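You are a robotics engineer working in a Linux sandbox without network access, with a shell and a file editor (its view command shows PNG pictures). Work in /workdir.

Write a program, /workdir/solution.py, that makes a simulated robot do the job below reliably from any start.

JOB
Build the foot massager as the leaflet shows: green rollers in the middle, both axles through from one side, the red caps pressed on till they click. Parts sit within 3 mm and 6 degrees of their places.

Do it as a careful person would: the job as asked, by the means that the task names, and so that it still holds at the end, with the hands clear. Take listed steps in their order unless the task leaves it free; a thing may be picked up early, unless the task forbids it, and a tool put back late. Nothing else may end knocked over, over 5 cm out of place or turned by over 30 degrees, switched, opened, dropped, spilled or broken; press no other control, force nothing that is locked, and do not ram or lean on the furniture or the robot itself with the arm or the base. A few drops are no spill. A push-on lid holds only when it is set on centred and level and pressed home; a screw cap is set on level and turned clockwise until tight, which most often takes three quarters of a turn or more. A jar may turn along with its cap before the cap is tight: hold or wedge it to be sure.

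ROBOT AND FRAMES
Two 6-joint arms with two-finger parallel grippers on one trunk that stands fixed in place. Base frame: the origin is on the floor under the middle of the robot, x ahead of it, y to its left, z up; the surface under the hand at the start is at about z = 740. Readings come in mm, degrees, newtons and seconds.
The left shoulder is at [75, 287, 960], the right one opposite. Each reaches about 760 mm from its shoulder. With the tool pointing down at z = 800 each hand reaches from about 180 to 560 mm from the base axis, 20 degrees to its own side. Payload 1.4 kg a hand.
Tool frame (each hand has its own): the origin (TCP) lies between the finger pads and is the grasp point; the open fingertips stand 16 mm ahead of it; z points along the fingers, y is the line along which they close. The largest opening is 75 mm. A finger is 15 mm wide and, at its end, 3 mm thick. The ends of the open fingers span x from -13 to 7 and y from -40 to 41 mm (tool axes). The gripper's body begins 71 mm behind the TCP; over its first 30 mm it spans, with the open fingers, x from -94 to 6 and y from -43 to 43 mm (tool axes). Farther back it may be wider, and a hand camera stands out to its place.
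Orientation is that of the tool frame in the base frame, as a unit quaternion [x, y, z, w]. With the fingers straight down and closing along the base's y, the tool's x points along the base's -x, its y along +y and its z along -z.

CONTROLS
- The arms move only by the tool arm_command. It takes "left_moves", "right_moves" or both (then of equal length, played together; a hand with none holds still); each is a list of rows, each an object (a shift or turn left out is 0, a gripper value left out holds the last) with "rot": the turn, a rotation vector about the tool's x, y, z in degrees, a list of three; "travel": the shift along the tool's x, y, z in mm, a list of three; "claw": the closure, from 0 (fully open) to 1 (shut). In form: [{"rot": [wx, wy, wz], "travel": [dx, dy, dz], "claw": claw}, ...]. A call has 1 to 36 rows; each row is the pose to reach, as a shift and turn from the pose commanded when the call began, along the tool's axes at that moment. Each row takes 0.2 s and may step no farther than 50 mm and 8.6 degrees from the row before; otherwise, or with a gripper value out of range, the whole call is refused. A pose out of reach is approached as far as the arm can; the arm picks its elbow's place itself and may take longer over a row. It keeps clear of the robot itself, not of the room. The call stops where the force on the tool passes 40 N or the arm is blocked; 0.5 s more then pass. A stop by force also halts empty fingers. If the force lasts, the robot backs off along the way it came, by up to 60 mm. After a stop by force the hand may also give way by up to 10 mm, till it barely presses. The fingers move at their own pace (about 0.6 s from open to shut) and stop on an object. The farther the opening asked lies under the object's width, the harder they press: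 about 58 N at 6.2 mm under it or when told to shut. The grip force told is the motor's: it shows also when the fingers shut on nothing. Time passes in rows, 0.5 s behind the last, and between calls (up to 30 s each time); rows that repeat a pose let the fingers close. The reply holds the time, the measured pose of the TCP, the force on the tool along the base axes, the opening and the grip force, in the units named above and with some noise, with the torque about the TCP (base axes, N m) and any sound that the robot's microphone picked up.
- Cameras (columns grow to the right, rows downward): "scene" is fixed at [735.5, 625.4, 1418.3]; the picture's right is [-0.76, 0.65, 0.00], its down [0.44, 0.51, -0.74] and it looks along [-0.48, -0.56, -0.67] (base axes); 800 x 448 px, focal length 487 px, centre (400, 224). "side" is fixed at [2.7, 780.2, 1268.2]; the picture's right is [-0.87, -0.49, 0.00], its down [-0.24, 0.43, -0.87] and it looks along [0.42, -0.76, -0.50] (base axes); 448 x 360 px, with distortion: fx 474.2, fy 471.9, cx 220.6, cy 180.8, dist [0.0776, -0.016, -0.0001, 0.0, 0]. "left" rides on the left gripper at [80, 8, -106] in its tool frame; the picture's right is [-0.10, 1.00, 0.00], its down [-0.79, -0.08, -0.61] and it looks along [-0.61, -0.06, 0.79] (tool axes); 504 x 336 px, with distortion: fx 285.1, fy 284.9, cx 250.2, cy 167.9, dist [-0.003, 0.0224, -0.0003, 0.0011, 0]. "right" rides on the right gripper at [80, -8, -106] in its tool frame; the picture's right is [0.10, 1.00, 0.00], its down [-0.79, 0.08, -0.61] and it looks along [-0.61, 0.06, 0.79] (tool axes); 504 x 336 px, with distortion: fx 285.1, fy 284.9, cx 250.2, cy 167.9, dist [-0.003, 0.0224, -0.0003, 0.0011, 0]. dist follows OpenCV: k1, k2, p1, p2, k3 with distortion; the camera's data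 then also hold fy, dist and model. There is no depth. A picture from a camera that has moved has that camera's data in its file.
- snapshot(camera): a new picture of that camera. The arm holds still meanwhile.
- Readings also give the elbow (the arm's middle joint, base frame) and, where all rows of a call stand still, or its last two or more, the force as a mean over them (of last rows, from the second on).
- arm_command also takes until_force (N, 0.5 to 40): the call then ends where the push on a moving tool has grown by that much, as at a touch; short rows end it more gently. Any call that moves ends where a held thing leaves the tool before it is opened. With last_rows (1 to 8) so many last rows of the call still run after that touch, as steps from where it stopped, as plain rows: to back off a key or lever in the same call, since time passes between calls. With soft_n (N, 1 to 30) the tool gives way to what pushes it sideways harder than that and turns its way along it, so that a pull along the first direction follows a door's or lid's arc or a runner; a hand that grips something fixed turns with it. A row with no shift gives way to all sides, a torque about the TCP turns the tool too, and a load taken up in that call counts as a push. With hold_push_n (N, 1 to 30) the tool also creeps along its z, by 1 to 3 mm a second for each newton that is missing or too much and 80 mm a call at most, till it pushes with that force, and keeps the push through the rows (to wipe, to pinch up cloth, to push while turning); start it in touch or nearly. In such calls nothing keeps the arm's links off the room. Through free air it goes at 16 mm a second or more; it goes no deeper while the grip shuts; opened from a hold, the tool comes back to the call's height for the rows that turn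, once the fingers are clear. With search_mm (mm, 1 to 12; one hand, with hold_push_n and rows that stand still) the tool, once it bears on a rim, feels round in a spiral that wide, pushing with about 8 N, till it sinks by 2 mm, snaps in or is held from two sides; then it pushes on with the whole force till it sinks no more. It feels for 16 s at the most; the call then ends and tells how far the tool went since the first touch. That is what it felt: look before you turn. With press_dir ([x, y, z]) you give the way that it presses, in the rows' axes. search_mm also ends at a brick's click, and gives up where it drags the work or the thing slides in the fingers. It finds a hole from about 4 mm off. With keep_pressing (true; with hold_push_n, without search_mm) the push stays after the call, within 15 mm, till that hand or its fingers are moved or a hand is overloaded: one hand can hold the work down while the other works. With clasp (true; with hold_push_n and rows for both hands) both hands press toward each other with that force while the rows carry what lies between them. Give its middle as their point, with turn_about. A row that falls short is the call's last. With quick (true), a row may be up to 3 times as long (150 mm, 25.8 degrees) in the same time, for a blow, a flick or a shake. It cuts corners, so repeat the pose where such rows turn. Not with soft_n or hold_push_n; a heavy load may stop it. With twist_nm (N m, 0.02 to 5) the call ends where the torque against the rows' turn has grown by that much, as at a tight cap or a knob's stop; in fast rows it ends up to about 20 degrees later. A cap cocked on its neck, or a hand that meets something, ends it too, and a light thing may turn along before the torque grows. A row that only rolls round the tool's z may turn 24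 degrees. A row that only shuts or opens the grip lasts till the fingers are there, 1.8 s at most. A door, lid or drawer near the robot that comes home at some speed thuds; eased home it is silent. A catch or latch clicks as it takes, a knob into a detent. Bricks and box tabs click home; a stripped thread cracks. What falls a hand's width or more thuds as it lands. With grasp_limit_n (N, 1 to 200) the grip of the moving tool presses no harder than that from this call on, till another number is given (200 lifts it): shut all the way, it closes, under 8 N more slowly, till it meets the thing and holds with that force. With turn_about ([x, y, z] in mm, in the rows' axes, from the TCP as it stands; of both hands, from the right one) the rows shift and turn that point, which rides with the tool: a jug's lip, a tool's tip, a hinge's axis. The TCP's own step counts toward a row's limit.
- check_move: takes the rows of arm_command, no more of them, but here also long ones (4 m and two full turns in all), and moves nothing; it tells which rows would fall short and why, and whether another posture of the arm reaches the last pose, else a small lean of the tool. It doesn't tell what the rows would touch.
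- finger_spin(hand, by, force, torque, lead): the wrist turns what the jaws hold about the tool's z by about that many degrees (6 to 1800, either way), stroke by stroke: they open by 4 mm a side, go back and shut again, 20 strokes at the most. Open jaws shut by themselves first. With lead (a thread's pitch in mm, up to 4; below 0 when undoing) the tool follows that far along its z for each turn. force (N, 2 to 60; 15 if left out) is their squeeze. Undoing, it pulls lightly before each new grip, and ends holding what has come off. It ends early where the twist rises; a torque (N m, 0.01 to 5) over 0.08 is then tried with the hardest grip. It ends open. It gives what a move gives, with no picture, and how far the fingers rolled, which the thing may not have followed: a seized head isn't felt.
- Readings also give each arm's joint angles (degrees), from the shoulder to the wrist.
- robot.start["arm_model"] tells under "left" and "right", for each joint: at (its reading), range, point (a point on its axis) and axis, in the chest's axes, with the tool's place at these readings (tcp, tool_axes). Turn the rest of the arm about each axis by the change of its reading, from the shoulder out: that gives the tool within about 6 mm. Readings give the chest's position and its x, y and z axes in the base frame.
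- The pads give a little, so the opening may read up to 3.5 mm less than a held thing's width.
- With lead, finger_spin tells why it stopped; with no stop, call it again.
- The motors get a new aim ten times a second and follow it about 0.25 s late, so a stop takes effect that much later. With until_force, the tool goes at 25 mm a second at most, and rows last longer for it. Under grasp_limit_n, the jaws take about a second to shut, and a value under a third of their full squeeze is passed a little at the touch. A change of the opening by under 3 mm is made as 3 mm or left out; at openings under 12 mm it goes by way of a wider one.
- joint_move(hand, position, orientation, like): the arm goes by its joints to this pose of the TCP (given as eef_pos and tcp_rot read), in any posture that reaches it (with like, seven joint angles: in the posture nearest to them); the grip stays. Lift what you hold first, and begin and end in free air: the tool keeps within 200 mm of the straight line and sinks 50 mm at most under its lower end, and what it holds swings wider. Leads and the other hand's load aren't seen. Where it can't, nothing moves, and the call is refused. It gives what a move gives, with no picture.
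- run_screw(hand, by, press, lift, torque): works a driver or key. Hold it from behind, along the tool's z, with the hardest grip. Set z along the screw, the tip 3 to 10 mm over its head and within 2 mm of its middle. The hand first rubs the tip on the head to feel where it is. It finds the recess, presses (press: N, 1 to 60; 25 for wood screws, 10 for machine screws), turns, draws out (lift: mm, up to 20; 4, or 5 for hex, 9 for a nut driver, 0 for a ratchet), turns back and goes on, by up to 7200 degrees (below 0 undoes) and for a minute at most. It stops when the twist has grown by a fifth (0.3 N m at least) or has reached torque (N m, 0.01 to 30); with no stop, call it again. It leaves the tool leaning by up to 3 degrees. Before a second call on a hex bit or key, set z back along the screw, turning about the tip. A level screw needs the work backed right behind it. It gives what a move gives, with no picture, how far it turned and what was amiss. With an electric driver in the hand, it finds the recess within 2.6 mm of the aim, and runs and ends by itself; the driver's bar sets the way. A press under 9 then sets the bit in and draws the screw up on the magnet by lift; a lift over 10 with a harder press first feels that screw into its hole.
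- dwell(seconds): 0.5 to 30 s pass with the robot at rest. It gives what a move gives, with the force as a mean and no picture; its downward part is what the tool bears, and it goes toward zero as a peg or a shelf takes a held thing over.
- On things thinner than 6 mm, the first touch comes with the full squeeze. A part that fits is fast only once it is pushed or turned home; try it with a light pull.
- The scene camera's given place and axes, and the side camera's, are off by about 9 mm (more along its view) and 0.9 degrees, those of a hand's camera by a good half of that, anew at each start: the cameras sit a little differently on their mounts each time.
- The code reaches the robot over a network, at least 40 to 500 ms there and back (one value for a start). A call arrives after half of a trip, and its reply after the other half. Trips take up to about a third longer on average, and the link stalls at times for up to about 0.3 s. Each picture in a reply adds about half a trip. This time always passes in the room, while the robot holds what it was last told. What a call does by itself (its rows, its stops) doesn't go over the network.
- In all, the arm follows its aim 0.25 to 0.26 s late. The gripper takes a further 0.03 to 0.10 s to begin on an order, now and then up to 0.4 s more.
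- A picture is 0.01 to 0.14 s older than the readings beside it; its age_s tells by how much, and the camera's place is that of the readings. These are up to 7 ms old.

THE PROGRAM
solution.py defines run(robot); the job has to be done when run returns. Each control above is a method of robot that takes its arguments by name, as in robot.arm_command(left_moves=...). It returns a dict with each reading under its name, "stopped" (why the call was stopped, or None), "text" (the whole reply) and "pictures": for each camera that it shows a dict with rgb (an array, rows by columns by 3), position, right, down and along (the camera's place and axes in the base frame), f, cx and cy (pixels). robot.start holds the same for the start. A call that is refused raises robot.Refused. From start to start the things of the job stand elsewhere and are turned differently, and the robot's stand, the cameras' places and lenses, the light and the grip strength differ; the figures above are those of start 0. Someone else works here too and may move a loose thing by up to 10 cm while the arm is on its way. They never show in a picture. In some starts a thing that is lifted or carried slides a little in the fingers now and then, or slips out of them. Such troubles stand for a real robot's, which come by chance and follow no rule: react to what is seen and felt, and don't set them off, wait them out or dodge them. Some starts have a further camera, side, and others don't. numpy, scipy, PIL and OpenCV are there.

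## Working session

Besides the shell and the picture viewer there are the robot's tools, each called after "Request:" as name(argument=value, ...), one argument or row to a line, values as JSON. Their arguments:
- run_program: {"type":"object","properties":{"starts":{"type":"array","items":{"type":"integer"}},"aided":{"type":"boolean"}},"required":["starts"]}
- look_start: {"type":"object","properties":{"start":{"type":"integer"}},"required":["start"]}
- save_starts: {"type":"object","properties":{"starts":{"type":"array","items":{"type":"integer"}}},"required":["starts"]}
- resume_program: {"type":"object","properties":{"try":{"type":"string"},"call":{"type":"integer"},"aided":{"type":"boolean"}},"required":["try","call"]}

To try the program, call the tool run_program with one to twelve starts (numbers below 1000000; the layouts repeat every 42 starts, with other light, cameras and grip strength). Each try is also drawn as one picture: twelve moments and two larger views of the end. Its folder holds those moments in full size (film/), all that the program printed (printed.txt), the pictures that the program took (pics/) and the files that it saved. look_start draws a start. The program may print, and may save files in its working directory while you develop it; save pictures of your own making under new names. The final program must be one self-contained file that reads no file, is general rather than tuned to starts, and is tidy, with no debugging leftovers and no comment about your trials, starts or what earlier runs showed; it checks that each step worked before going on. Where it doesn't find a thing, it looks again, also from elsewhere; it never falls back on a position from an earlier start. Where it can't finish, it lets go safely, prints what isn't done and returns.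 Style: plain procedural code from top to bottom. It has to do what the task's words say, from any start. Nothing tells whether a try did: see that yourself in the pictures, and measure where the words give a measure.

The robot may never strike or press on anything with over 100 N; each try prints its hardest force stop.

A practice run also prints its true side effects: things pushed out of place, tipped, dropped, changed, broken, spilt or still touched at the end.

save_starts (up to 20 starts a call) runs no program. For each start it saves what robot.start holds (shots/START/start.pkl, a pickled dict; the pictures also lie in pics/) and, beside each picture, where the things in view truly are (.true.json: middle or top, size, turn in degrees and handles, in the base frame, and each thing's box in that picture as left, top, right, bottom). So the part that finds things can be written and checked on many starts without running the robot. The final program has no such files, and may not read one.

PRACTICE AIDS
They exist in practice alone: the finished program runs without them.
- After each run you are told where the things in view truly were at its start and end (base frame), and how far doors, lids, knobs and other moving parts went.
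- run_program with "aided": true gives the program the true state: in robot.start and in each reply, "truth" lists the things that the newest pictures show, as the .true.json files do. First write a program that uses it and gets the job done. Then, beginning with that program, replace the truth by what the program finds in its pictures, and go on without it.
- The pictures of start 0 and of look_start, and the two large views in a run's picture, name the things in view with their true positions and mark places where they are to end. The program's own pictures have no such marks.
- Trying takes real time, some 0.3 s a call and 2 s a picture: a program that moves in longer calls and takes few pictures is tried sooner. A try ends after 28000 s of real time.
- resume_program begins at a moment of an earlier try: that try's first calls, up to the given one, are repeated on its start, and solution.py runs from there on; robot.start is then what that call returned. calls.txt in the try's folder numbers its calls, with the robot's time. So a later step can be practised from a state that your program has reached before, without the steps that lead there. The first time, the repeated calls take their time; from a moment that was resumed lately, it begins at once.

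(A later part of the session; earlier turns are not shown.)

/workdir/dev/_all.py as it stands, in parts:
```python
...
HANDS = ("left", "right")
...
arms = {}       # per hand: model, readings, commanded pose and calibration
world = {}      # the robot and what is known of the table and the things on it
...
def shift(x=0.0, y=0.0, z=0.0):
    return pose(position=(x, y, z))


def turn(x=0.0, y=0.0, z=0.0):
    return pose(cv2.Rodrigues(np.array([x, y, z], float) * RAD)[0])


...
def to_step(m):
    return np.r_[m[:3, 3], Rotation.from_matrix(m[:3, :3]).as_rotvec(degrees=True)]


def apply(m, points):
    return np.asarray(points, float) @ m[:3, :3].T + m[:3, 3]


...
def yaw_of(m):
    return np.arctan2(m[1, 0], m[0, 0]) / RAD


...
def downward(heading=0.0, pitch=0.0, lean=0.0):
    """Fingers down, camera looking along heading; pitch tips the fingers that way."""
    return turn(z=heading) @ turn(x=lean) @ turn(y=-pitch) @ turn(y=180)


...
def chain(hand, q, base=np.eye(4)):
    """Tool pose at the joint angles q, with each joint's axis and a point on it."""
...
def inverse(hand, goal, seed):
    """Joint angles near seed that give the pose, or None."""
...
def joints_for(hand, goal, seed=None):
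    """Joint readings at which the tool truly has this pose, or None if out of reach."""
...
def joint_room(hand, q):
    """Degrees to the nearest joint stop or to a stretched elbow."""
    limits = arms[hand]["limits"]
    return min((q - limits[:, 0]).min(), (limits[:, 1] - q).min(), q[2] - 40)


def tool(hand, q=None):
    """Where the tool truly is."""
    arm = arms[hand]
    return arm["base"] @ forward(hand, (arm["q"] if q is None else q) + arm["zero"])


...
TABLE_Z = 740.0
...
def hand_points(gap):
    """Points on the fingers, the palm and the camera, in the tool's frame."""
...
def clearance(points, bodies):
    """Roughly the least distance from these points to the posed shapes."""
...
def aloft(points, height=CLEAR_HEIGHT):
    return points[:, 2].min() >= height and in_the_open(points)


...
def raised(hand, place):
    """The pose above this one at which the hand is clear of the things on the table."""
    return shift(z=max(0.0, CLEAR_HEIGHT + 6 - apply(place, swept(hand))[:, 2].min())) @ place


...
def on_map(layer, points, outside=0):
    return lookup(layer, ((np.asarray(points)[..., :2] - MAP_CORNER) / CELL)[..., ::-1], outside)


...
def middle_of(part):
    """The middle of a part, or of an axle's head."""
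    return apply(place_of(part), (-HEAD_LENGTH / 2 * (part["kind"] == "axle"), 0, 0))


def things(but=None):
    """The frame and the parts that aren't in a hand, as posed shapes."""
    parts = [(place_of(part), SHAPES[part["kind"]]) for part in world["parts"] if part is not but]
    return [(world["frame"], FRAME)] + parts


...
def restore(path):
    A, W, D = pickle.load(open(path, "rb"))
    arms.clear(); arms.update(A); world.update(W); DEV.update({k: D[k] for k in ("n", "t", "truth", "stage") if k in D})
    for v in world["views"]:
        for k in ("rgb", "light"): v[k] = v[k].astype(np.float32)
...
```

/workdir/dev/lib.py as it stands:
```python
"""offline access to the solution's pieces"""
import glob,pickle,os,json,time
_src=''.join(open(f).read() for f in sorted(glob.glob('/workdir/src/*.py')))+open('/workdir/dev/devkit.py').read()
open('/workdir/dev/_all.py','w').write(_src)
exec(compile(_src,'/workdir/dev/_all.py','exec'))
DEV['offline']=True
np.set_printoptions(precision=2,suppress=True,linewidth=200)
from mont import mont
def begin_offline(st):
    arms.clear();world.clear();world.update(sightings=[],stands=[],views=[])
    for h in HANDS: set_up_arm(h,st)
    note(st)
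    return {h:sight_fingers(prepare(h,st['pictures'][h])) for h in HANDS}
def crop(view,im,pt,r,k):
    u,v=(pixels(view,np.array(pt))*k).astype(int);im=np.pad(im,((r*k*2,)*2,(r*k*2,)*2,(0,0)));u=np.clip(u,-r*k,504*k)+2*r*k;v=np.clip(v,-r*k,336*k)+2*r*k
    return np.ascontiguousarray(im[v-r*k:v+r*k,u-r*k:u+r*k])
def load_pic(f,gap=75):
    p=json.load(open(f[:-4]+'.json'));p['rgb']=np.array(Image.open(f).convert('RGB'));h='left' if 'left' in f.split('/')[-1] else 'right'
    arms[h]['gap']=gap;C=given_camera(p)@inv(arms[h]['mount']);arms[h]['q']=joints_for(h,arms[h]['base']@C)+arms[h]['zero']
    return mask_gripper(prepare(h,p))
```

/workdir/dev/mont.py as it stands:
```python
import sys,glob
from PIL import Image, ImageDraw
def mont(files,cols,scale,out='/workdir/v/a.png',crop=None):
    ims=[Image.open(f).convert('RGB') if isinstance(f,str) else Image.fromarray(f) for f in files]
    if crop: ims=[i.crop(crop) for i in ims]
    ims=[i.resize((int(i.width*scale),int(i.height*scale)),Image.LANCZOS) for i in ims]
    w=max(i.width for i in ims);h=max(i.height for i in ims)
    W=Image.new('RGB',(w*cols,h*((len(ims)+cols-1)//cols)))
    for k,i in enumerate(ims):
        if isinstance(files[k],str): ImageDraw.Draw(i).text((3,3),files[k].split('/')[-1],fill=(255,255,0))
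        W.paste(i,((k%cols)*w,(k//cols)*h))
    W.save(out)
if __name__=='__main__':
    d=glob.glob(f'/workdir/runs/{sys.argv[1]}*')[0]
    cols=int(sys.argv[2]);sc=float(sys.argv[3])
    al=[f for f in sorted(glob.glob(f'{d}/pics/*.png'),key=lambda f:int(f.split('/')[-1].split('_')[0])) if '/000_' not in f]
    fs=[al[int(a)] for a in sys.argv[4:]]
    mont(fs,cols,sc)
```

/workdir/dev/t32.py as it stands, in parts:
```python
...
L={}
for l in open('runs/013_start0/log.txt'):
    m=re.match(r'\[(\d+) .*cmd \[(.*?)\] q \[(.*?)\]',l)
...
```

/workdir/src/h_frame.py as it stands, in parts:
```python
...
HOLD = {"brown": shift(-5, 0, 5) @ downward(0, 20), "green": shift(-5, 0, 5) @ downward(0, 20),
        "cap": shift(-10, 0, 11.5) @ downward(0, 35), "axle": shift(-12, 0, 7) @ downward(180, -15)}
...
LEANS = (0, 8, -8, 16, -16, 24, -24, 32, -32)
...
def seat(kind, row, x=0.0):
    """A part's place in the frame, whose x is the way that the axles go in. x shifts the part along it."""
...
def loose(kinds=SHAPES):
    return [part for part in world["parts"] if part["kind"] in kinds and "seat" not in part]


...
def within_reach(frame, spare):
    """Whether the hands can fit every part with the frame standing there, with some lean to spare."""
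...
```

```bash
cd /workdir; cat > dev/t54.py <<'EOF'
import sys; sys.path.insert(0,'/workdir/dev')
from lib import *
for f,h in (('038_start23/state_mishap132','right'),('038_start9/state_mishap225','left'),('038_start9/state_mishap225','right')):
    restore(f'/workdir/runs/{f}.pkl'); a=arms[h]
    print(f,h,a['q'],joint_room(h,a['q']),tool(h)[:3,3],raised(h,tool(h))[:3,3]); 
print(a['limits'].T)
restore('/workdir/runs/038_start5/state_mishap101.pkl'); h='right'; F=world['frame']; held=arms[h]['held']
print(F[:3,3],yaw_of(F),within_reach(F,0),to_step(held['grip']@HOLD['brown']))
for lean in LEANS:
    r=[]
    for z in (50,5):
        T=F@shift(z=z)@seat('brown',1,-37.5)@turn(x=lean)@inv(held['grip']); q=joints_for(h,T); pts=apply(T,hand_points(53))
        r+=[None if q is None else round(joint_room(h,q),1), aloft(pts,TABLE_Z), round(clearance(pts,things()),1), on_map(world['leaflet'],pts-(pts[:,2:]-TABLE_Z)*[.4,0,0],99).min()]
    print(lean,r)
EOF
python3 dev/t54.py; ./lg 038_start15 | grep -v -e '   look' -e settle | grep -B14 -A6 'slipped out' | head -40 | cut -c1-260
```

```text
038_start23/state_mishap132 right [ 38.44  61.95  46.07  50.63  87.7  -37.41] 6.065437961257956 [504.25  27.68 821.21] [504.25  27.68 840.46]
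038_start9/state_mishap225 left [-16.07  47.81  75.43  54.32  64.1   43.9 ] 33.67830692875164 [514.88 322.21 848.33] [514.88 322.21 848.98]
038_start9/state_mishap225 right [ 72.2   53.82  41.78  71.86 113.08  68.11] 1.7775710245279157 [263.59 169.84 899.32] [263.59 169.84 899.32]
[[-148.  -88.    2.  -88.    2. -118.]
 [ 173.  118.  175.   88.  178.  118.]]
[368.55 116.78 740.  ] -105.18086509692871 True [-1.39  0.   -1.96  0.    0.    0.  ]
0 [None, True, np.float64(27.8), np.float64(134.93794214898952), None, True, np.float64(3.4), np.float64(118.26637102698326)]
8 [None, True, np.float64(26.5), np.float64(122.0), None, True, np.float64(4.2), np.float64(106.0)]
-8 [None, True, np.float64(26.0), np.float64(138.22838514366484), np.float64(7.5), True, 0.0, np.float64(118.59850745345068)]
16 [None, True, np.float64(24.3), np.float64(109.57060544785082), None, True, np.float64(0.2), np.float64(90.0)]
-16 [np.float64(11.4), True, np.float64(23.0), np.float64(138.22838514366484), np.float64(16.0), True, 0.0, np.float64(118.59850745345068)]
24 [None, True, np.float64(22.0), np.float64(94.0), None, True, 0.0, np.float64(78.0)]
-24 [np.float64(18.9), True, np.float64(21.6), np.float64(138.51334456200237), np.float64(22.4), True, 0.0, np.float64(122.25779653607253)]
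32 [None, True, np.float64(20.3), np.float64(73.8946638440411), None, True, 0.0, np.float64(54.0)]
-32 [np.float64(24.9), True, np.float64(20.1), np.float64(142.22205101855957), np.float64(27.5), True, 0.0, np.float64(122.57929201917949)]
[424 744s] laid 0 8.00 [ 44.2 -33.7  34.7]
[426 748s] TRUTH frame [366.0, 34.0, 767.0] -112.0 ribb[-35.   33.3  34. ] ribb[43.  32.5 34. ] ribb[ 42.6 -33.5  33. ] stud[ 4.  32.9 34. ] ribb[-42.  -32.1  33. ] stee[-8.1 33.4 35. ]
[428 754s] frame seen right 129 0.91 [-0.8  0.1 -0.1  0.1 -0.3 -0.1]
[430 756s] frame seen right 151 0.95 [ 1.5  0.5  0.  -0.   0.   0.2]
[430 756s]    seated brown [-36.7  33. ] 39 1.00 [-0.1 -0.3 -0.1  0.   0.   0.4] 
[430 756s]    seated brown [42.6 33. ] 38 1.00 [-3.6 -0.3 -0.1  0.  -0.  -0.6] 
[430 756s]    seated green [ 3. 33.] 77 1.00 [-0.   0.5 -0.1  0.   0.   0.2] 
[430 756s]    seated brown [-44.5 -33. ] 61 0.95 [ 5.5 -0.  -0.1 -0.  -0.1  0.4] 
[430 756s]    seated brown [ 42.2 -33. ] 62 1.00 [-3.2  1.  -0.  -0.  -0.   0.4] 
[435 768s] close look green 167 0.98 2 [ 3.1  2.7  8.3  0.  -0.5  1.9]
[440 777s] shut right 43.00
[440 777s] grasped [-0.7  0.6 -0.6  0.4  0.1  0.1]
[442 780s] TEXT ['stopped in row 8 (right hand): the held thing left the tool; the commanded pose is now the measured one']
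[442 780s] HALT stopped in row 8 (right hand): the held thing left the tool; the commanded pose is now the measured one []
[442 780s] MISHAP the green part has slipped out 
 ['  File "solution.py", line 1417, in check_hold', '    raise Mishap("the " + arms[hand]["held"]["kind"] + " part has slipped out")'] frame [366.0, 34.0, 767.0] -112.0 ribb[-35.   33.3  34.
[453 810s] frame seen right 124 0.91 [-1.  -0.3 -0.   0.1 -0.4 -0.1]
[455 812s] frame seen right 155 0.97 [ 1.5 -0.   0.2 -0.  -0.1  0.1]
[455 812s]    seated brown [-36.4  33. ] 39 1.00 [-0.3 -0.3 -0.1 -0.  -0.   0.4] 
[455 812s]    seated brown [42.3 33. ] 39 1.00 [-3.3 -0.3 -0.1  0.  -0.  -0.3] 
[455 812s]    seated green [ 3.2 33. ] 64 1.00 [-0.2  0.4 -0.1  0.   0.   0.3] 
[455 812s]    seated brown [-44.1 -33. ] 61 0.95 [ 5.1  0.3 -0.  -0.  -0.1 -1. ] 
```

View /workdir/runs/038_start15/film.png

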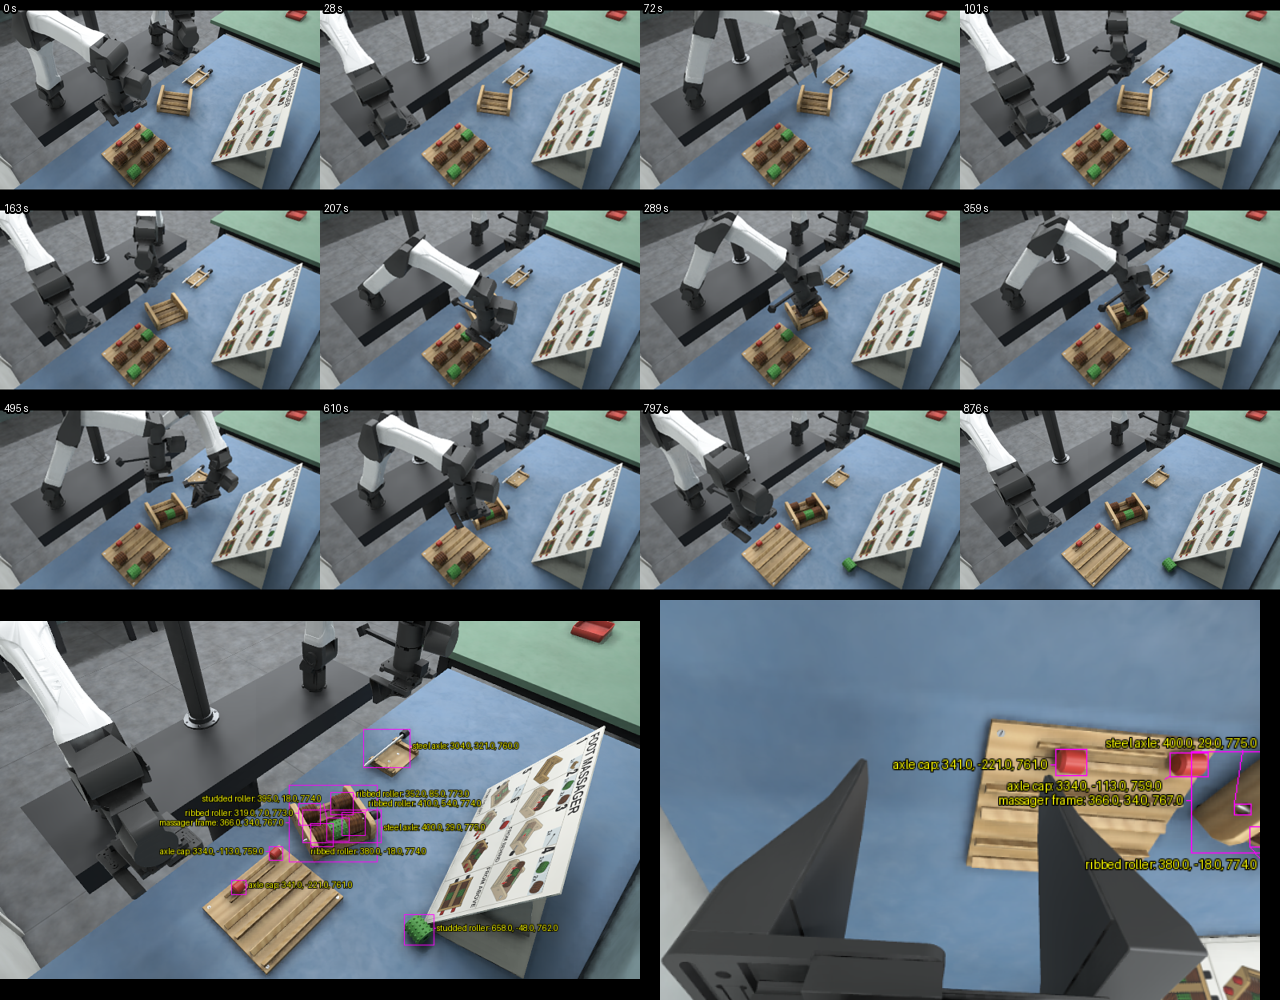

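```bash
cd /workdir; cat > dev/t55.py <<'EOF'
import sys; sys.path.insert(0,'/workdir/dev')
from lib import *
restore('/workdir/runs/038_start5/state_mishap101.pkl'); h='right'; F=world['frame']; held=arms[h]['held']
a=arms[h]
for e in (2,10,15,20,25,30,35,40,50,60,90):
    q=a['at'].copy(); q[2]=e; _,ax,p=chain(h,q); print(e, round(norm(p[3]-p[1]),1), end='; ')
print()
for lean in (0,-8,-16):
    for z in (50,5):
        T=F@shift(z=z)@seat('brown',1,-37.5)@turn(x=lean)@inv(held['grip'])
        q=inverse(h,inv(a['base'])@T,np.array([55,60,50,50,90,-20.]))
        pts=apply(T,hand_points(53)); 
        d=[clearance(p[None],things()) for p in pts]; i=np.argmin(d)
        print(lean,z,q, d[i], apply(inv(F),pts[i]), hand_points(53)[i])
restore('/workdir/runs/038_start15/state_mishap461.pkl')
part=loose(['green'])[0]; print(part['place'][:3,3],yaw_of(part['place']), on_map(world['leaflet'],part['place'][:3,3]))
for hand in HANDS:
  for heading in range(-60,90,15):
    r=[]
    for pitch in (0,25,40,55):
        take=shift(*middle_of(part))@shift(z=8)@downward(heading,pitch); pts=apply(take,hand_points(62)); q=joints_for(hand,take);q2=joints_for(hand,shift(z=60)@take)
        r.append((pitch,None if q is None else round(joint_room(hand,q)),None if q2 is None else round(joint_room(hand,q2)),round(pts[:,2].min()-740),round(on_map(world['leaflet'],pts-(pts[:,2:]-TABLE_Z)*[.4,0,0],99).min())))
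    print(hand,heading,r)
EOF
python3 dev/t55.py
```

```text
2 513.5; 10 516.0; 15 516.2; 20 515.5; 25 513.8; 30 511.1; 35 507.4; 40 502.8; 50 490.7; 60 474.8; 90 406.2; 
0 50 [ 50.91  73.89  21.09  66.02  81.36 -22.39] 27.823900837313207 [-40.16   6.5   72.67] [-3.  26.5 16. ]
0 5 [ 50.97  72.28  34.57  54.14  81.38 -22.33] 3.3627897000529643 [-32.17   6.5   24.76] [ 5.5 26.5 16. ]
-8 50 [ 53.28  64.21  40.93  52.8   89.13 -22.66] 26.01383104280585 [-44.42   3.91  74.33] [-8.99 30.15 12.  ]
-8 5 [ 53.33  66.27  47.17  44.49  89.15 -22.61] 0.0 [-32.17   8.74  21.21] [ 5.5 26.5 16. ]
-16 50 [ 55.67  59.7   51.05  44.36  97.01 -23.35] 23.01120676713058 [-44.42   5.54  70.38] [-8.99 30.15 12.  ]
-16 5 [ 55.73  62.73  55.59  36.79  97.03 -23.3 ] 0.0 [-40.16  10.65  20.8 ] [-3.  26.5 16. ]
[657.14 -50.88 765.25] -9.881239588143835 28.463092423455635
left -60 [(0, None, None, 17, -2), (25, None, None, 16, -2), (40, None, None, 17, -2), (55, None, None, -4, -2)]
left -45 [(0, None, None, 17, -2), (25, None, None, 16, -2), (40, None, None, 17, -2), (55, None, None, -4, -2)]
left -30 [(0, None, None, 17, -2), (25, None, None, 16, -2), (40, None, None, 17, -2), (55, None, None, -4, -2)]
left -15 [(0, None, None, 17, -2), (25, None, None, 16, -2), (40, None, None, 17, -2), (55, None, None, -4, -2)]
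left 0 [(0, None, None, 17, -2), (25, None, None, 16, -2), (40, None, None, 17, 2), (55, None, None, -4, 2)]
left 15 [(0, None, None, 17, -2), (25, None, None, 16, 7), (40, None, None, 17, 7), (55, None, None, -4, 9)]
left 30 [(0, None, None, 17, -2), (25, None, None, 16, 6), (40, None, None, 17, 16), (55, None, None, -4, 16)]
left 45 [(0, None, None, 17, -2), (25, None, None, 16, 10), (40, None, None, 17, 25), (55, None, None, -4, 25)]
left 60 [(0, None, None, 17, -2), (25, None, None, 16, 2), (40, None, None, 17, 22), (55, None, None, -4, 22)]
left 75 [(0, None, None, 17, -2), (25, None, None, 16, -2), (40, None, None, 17, 9), (55, None, None, -4, 14)]
right -60 [(0, None, None, 17, -2), (25, None, None, 16, -2), (40, None, None, 17, -2), (55, None, None, -4, -2)]
right -45 [(0, None, None, 17, -2), (25, None, None, 16, -2), (40, None, None, 17, -2), (55, None, None, -4, -2)]
right -30 [(0, None, None, 17, -2), (25, None, None, 16, -2), (40, None, None, 17, -2), (55, None, None, -4, -2)]
right -15 [(0, None, None, 17, -2), (25, None, None, 16, -2), (40, None, None, 17, -2), (55, 10, 8, -4, -2)]
right 0 [(0, None, None, 17, -2), (25, None, None, 16, -2), (40, None, None, 17, 2), (55, 24, 22, -4, 2)]
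right 15 [(0, None, None, 17, -2), (25, None, None, 16, 7), (40, None, None, 17, 7), (55, 29, 28, -4, 9)]
right 30 [(0, None, None, 17, -2), (25, None, None, 16, 6), (40, None, None, 17, 16), (55, 30, 29, -4, 16)]
right 45 [(0, None, None, 17, -2), (25, None, None, 16, 10), (40, None, None, 17, 25), (55, 25, 23, -4, 25)]
right 60 [(0, None, None, 17, -2), (25, None, None, 16, 2), (40, None, None, 17, 22), (55, 12, 10, -4, 22)]
right 75 [(0, None, None, 17, -2), (25, None, None, 16, -2), (40, None, None, 17, 9), (55, None, None, -4, 14)]
```

```bash
cd /workdir; grep -B6 -h "isn't where it was" runs/038*/log.txt | grep -e 'close look' | cut -c1-150; python3 - <<'EOF'
import sys,glob,re; sys.path.insert(0,'/workdir/dev')
from lib import *
ims=[]
for d in sorted(glob.glob('/workdir/runs/038*')):
    L=open(d+'/log.txt').read().split('\n')
    for l in L:
        m=re.match(r'\[(\d+) .*close look \w+ \d+ [\d.]+ ([01]) ',l)
        if m:
            for f in sorted(glob.glob(f'{d}/o{int(m[1]):03d}_look*.jpg')):
                im=np.array(Image.open(f)); cv2.putText(im,f[-30:],(10,40),0,1.2,(255,255,255),2); ims.append(im)
print(len(ims)); mont(ims[:18],4,0.45)
EOF
```

```text
[348 603s] close look brown 119 0.80 1 [ 2.6 -0.4  0.   0.   0.1 -1.8]
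[267 505s] close look brown 120 0.76 1 [-0.8  2.9  6.7  0.  -0.  -1.4]
[273 499s] close look brown 66 0.42 0 [ 9.2  3.5  2.4  0.  -0.   0.4]
[373 597s] close look brown 28 0.21 0 [-11.4   6.9   0.    0.    0.   -0. ]
[431 688s] close look green 14 0.18 0 [-10.7   7.    0.    0.    0.   -0. ]
[559 868s] close look cap 19 0.36 0 [-11.3   6.4   0.    0.    0.   -0. ]
18
```

View /workdir/v/a.png

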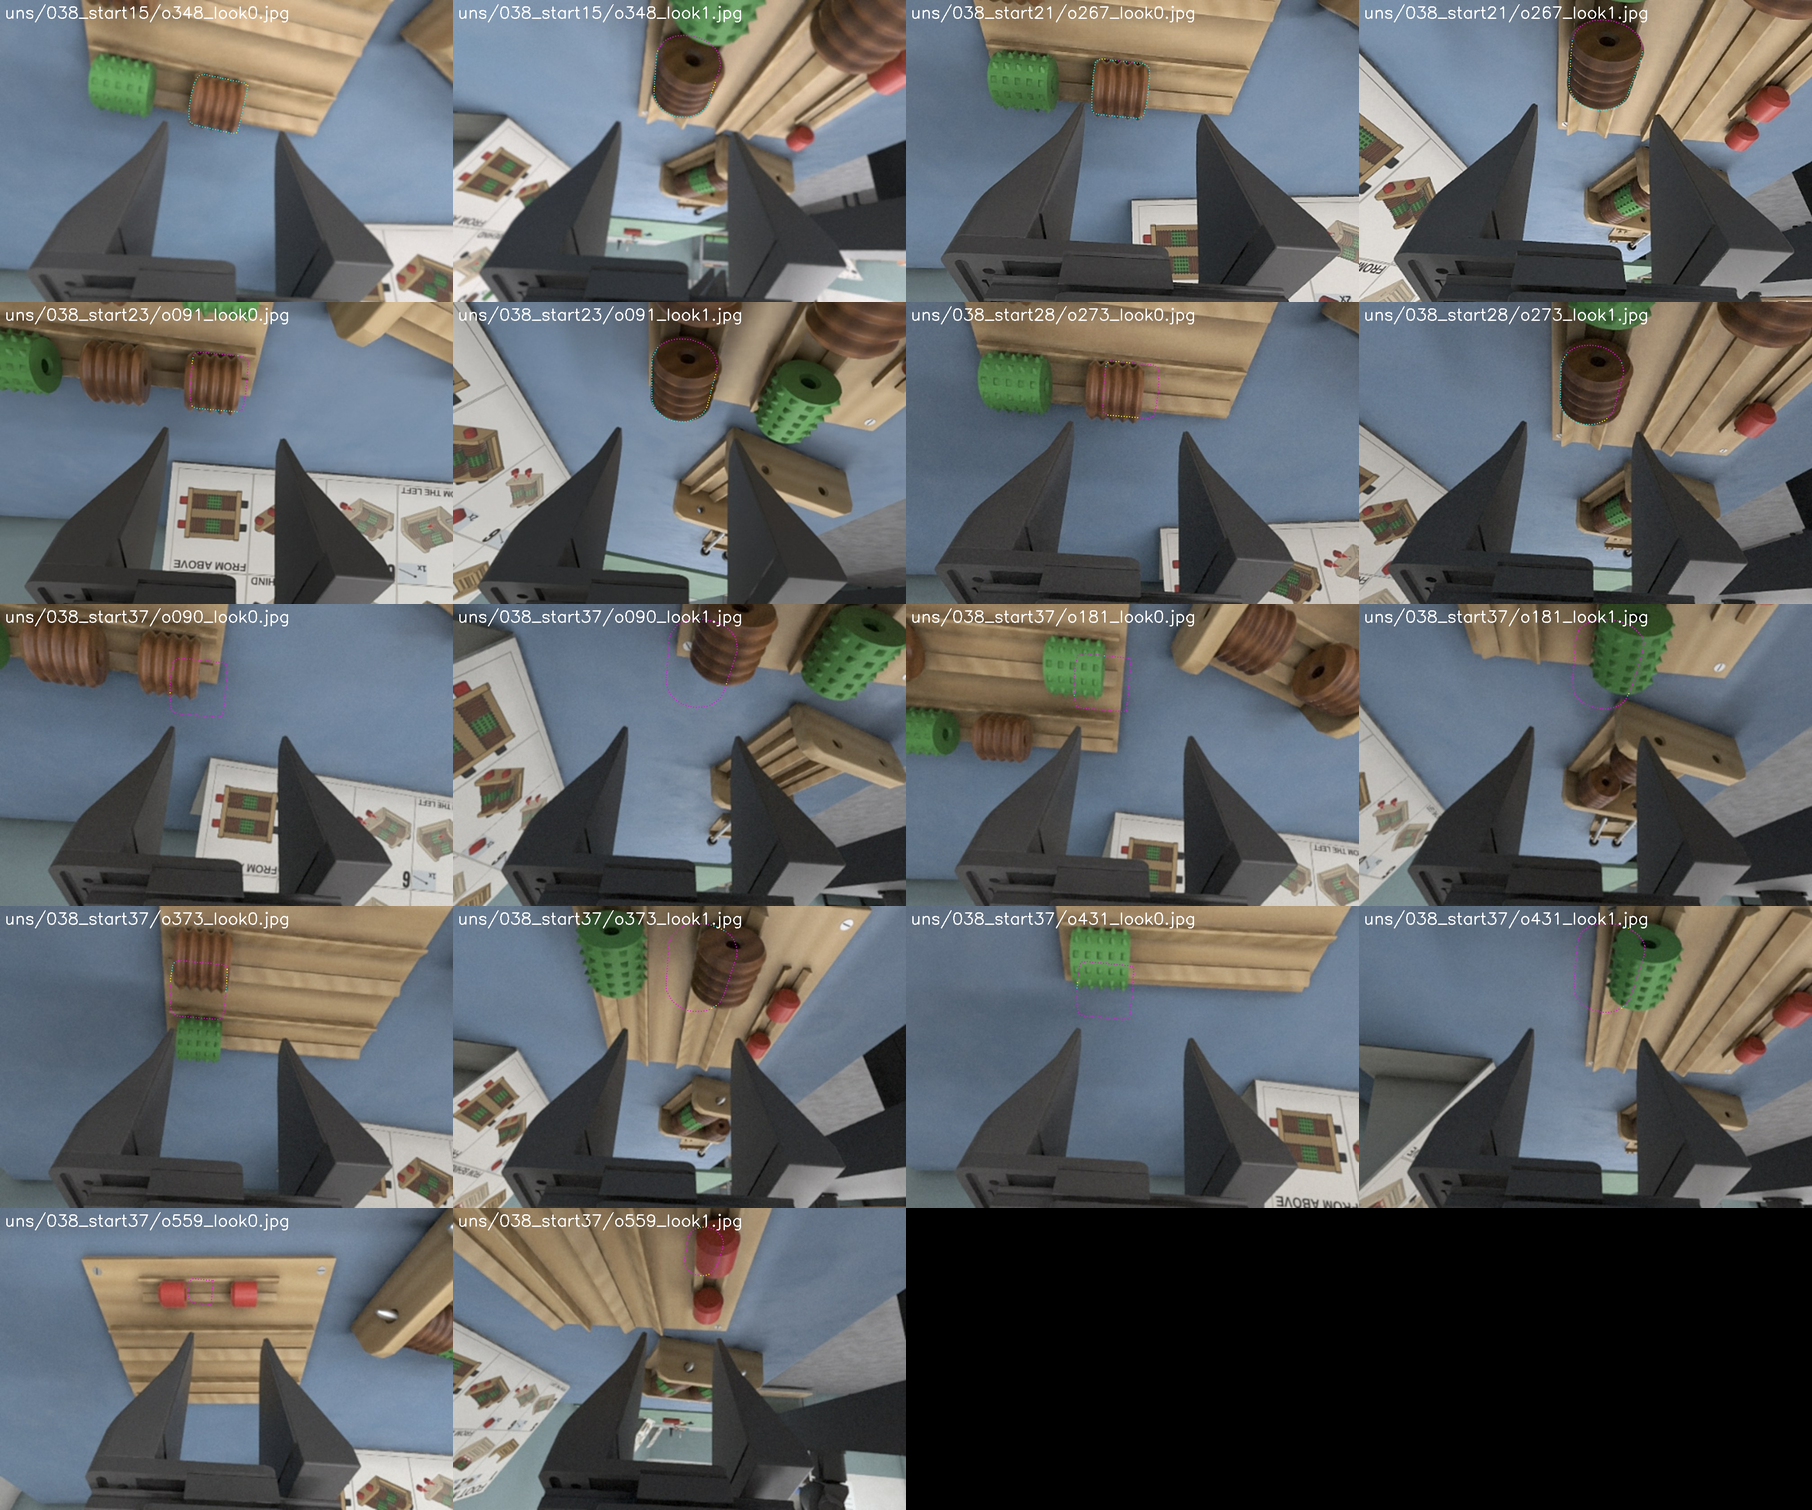

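```bash
cd /workdir; cat src/d_calibration.py; ./lg 038_start37 | sed -n '1,/misfits/p' | grep -v '   look' | cut -c1-330; ./lg 038_start11 | grep -B22 'meets something' | grep -v '   look' | cut -c1-200 | head -70
```

```text
# ---------------------------------------------------------------- calibration

ZERO_SPREAD = np.array([1.0, 1.0, 1.0, 3.0, 3.0, 3.0])
MOUNT_SPREAD = np.array([3.5, 3.5, 6.5, 0.35, 0.35, 0.35])
BASE_SPREAD = np.array([7.0, 7.0, 3.0, 0.4, 0.5, 0.01])


def sight_fingers(view):
    """Find from the fingers' outline how the camera sits on its hand."""
    arm = arms[view["hand"]]
    found = fit(view, view["tool"], view["fingers"], [5, 5, 5, 0.5, 0.5, 0.5], [30, 20, 12, 8, 5, 3, 3, 2],
                [(view["tool"] @ shift(z=11), PALM)])
    if found["agree"] >= 60:
        arm["mount_error"] = to_step(inv(arm["mount"]) @ inv(found["place"]) @ view["camera"])
        world["sightings"].append(dict(view=view, stand=None, seen=view["eye"] @ found["place"],
                                       information=found["information"]))
    return mask_gripper(aim(view))


def sight_frame(view, found):
    """Keep a fit of the frame for the calibration."""
    soften = inv(np.eye(6) + found["information"] @ VIEW_ERROR)
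    world["sightings"].append(dict(view=view, stand=len(world["stands"]) - 1, seen=view["eye"] @ found["place"],
                                   information=soften @ found["information"]))


def on_table(x, y, yaw):
    return flat(x, y, TABLE_Z, yaw)


def calibrate():
    """Solve for each arm's joint zeros, camera mount and base, and for the places where the frame stood."""
    stands = world["stands"]
    keys = ("zero", "mount_error", "base_error")
    spread = np.r_[np.tile(np.r_[ZERO_SPREAD, MOUNT_SPREAD, BASE_SPREAD], 2), np.full(3 * len(stands), 1e3)]
    for _ in range(4):
        total = np.diag(spread ** -2.0)
        pull = -np.concatenate([arms[hand][key] for hand in HANDS for key in keys] + [np.zeros(3)] * len(stands))
        pull /= spread ** 2
        for sighting in world["sightings"]:
            view, stand = sighting["view"], sighting["stand"]
            arm, first = arms[view["hand"]], 18 * HANDS.index(view["hand"])
            now, axes, points = chain(view["hand"], view["q"] + arm["zero"], arm["base"])
            camera = now @ mount(view["hand"])
            seen = camera @ sighting["seen"]
            slope = np.zeros((6, len(spread)))
            slope[:3, first + 6:first + 9] = camera[:3, :3]
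            slope[:, first + 9:first + 12] = jacobian(camera[:3, :3].T, camera[:3, 3], seen[:3, 3])
            if stand is not None:
                slope[:, first:first + 6] = jacobian(axes, points, seen[:3, 3])
                slope[:3, first + 12:first + 15] = np.eye(3)
                slope[:, first + 15:first + 18] = jacobian(np.eye(3), points[0], seen[:3, 3])
                slope[[0, 1, 5], 36 + 3 * stand + np.arange(3)] = -1
            slope = np.kron(np.eye(2), seen[:3, :3].T) @ slope
            error = to_step(inv(seen) @ (now if stand is None else on_table(*stands[stand])))
            sighting["misfit"] = error @ sighting["information"] @ error
            weight = sighting["information"] / (1 + sighting["misfit"] / 40)
            total += slope.T @ weight @ slope
            pull += slope.T @ weight @ error
        step = np.linalg.solve(total, pull)
        for arm, parts in zip(map(arms.get, HANDS), step[:36].reshape(2, 3, 6)):
            for key, part in zip(keys, parts):
                arm[key] += part
            arm["base"] = shift(*arm["points"][0]) @ to_pose(arm["base_error"]) @ shift(*-arm["points"][0])
        for stand, part in zip(stands, step[36:].reshape(-1, 3)):
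            stand += part
    for view in world["views"]:
        aim(view)
    world["frame"] = on_table(*stands[-1])


/workdir/runs/038_start37/
[26 37s] spotted 173.00 [528.4 305.3 737.5]
[28 47s] frame not in view
[30 54s] frame not in view
[32 57s] frame not in view
[34 60s] frame not in view
[37 74s] frame seen left 186 1.00 [ 1.   4.8  1.1 -0.7  0.5  0. ]
[39 77s] frame seen left 189 0.99 [-0.1  0.4 -0.1  0.1 -0.  -0. ]
[41 81s] frame seen left 187 1.00 [0.8 0.4 0.7 0.2 0.1 0. ]
[43 84s] frame seen left 159 1.00 [ 0.3 -1.2  1.1 -0.3 -0.2  0.1]
[45 88s] frame seen left 182 1.00 [ 0.7 -0.   0.8 -0.2 -0.1  0.1]
[45 88s] parts [('brown', array([490.7, -47.6, 773.4]), 91), ('brown', array([ 416.2, -210.4,  781.9]), 90), ('green', array([ 496.4, -208.5,  775.6]), 87), ('green', array([411.3, -47.5, 76
[45 88s] TRUTH frame [524.0, 300.0, 767.0] -82.0 
[45 88s] work place [350.  90.] -110.00 5.50 3.35
[45 88s] frame at [526.8 296.7 -82.9] cost 43.80 5.50
[45 88s] carry 1 1 -27.11 1 14.00 (np.float64(39.148145657226706), 'left') [ 0.   0.3 -1. ]
[47 98s] frame seen left 208 1.00 [-0.3 -0.1  0.1 -0.1  0.1 -0. ]
[52 105s]    settle left [3.8 2.7 2.6 0.5]
[54 107s]    settle left [8.4 1.1]
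[57 110s] shut left 13.70
[59 118s] carried 13.70 [ 1.6 -2.4 -4.3  0.7  0.9 -0.3]
[63 124s] frame seen left 187 0.98 [ 1.1 -0.1  1.4 -0.4 -1.  -0.2]
[63 124s] frame at [ 345.8   89.  -109.8] cost 5.72 5.50
[65 130s] frame seen left 186 1.00 [ 0.1 -0.4  0.6  0.2 -0.7 -0. ]
[67 133s] frame seen left 175 0.90 [ 0.7  0.2  0.1  0.1 -0.4  0. ]
[69 137s] frame seen left 185 0.98 [-0.4 -0.3 -0.2 -0.3 -0.3 -0. ]
[71 140s] frame seen left 180 1.00 [-0.3  0.7  0.5  0.1 -0.1  0.2]
[73 144s] frame seen left 180 0.99 [-0.4 -1.1 -0.7  0.2 -0.1 -0.1]
[76 154s] frame seen right 188 1.00 [-33.8  -8.   17.3   0.3   5.7  -2.1]
[78 158s] frame seen right 204 0.99 [-2.7  0.1  4.8  0.5  1.   0.1]
[80 161s] frame seen right 166 1.00 [-0.2 -0.1 -0.3 -0.1 -0.3  0. ]
[82 165s] frame seen right 173 0.99 [-1.2  0.2  0.7  0.2 -0.  -0.1]
[84 168s] frame seen right 174 0.99 [-0.2  0.4  0.5  0.4 -0.1 -0. ]
[84 168s] misfits [1, 0, 1, 1, 1, 1, 2, 2, 0, 3, 1, 2, 2, 2, 2, 4, 3, 1, 1, 0] [array([ 0.1,  0.8,  0.5, -0.9, -1.9, -4.3]), array([-1.1,  1.1, -0.1,  4.6,  0.4, -3.3])]
[454 724s] shut right 43.00
[454 724s] grasped [ 0.4  1.2 -0.1  0.1 -0.1  0.2]
[458 732s] frame seen right 82 0.95 [ 0.1 -0.9 -0.3  0.1 -0.  -0. ]
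[458 732s] held seen 0 1 82 0.75 1 [-0.1 -0.1  2.7  0.  -0.6  0.3]
[461 736s]    settle right [2.2 2.4 2.3 0.6]
[463 738s]    settle right [3.5 2.1]
[471 746s]    settle right [5.1 4.9 4.8]
[471 746s] creep held up 6 7 [-0.2 -0.2  4.7]
[473 750s]    settle right [1.8 0.5]
[482 760s]    settle right [7.1 4.  3.7]
[482 760s] creep held up 6 7 [1.9 1.6 2.8]
[486 765s]    settle right [6.  1.6 1.1 0.8]
[488 767s]    settle right [4. 1.]
[491 770s]    settle right [5.  4.9 4.9]
[491 770s] creep held up 1 7 [-0.2 -0.3  4.9]
[494 774s]    settle right [5.7 1.9 0.7]
[501 781s]    settle right [3.1 3.  2.8]
[504 785s]    settle right [4.1 4.3 4.3]
[504 785s] creep held up 5 7 [3.  2.9 0.6]
[508 790s]    settle right [11.3  3.4  1.5  0.8]
[512 794s]    settle right [5.2 5.1 5.1]
[512 794s] creep held up 1 7 [-0.1 -0.4  5.1]
[513 795s] MISHAP the roller meets something on its way down 
 ['  File "solution.py", line 1658, in lay_roller', '    raise Mishap("the roller meets something on its way down")'] frame [411.0, -67.0, 767.0] -120.0 ribb[-35.6  33.7  34. ] stud[ -2.1 -3
[517 800s] frame seen right 84 0.98 [ 0.1 -0.7 -0.1  0.2 -0.1  0.1]
[517 800s] held seen 0 1 94 0.85 1 [-0.1 -0.1 -0.  -0.  -0.5  0.2]
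[520 804s]    settle right [2.5 2.5 1.3 0.7]
[524 808s]    settle right [4. 4. 4.]
[524 808s] creep held up 1 7 [0.2 0.1 4. ]
[526 811s]    settle right [1.6 0.6]
[528 813s]    settle right [3.8 1.7]
[536 822s]    settle right [3.6 3.6 3.3]
[536 822s] creep held up 6 7 [2.  1.6 2. ]
[541 828s]    settle right [6.2 2.5 0.9 1.  0.8]
[545 832s]    settle right [4.9 4.8 4.8]
[545 832s] creep held up 1 7 [0.6 0.4 4.8]
[549 837s]    settle right [5.3 1.1 0.9 0.5]
[555 844s]    settle right [3.3 2.7]
[558 847s]    settle right [4.5 4.4 4.4]
[558 847s] creep held up 5 7 [3.7 2.4 0.5]
[563 853s]    settle right [10.4  1.8  1.2  1.   0.4]
[565 855s]    settle right [3.6 1.4]
[568 859s]    settle right [4.8 4.8 4.8]
[568 859s] creep held up 1 7 [-0.1 -0.2  4.8]
[569 860s] MISHAP the roller meets something on its way down 
 ['  File "solution.py", line 1658, in lay_roller', '    raise Mishap("the roller meets something on its way down")'] frame [411.0, -67.0, 767.0] -120.0 ribb[-35.6  33.7  34. ] stud[ -2.5 -3
```

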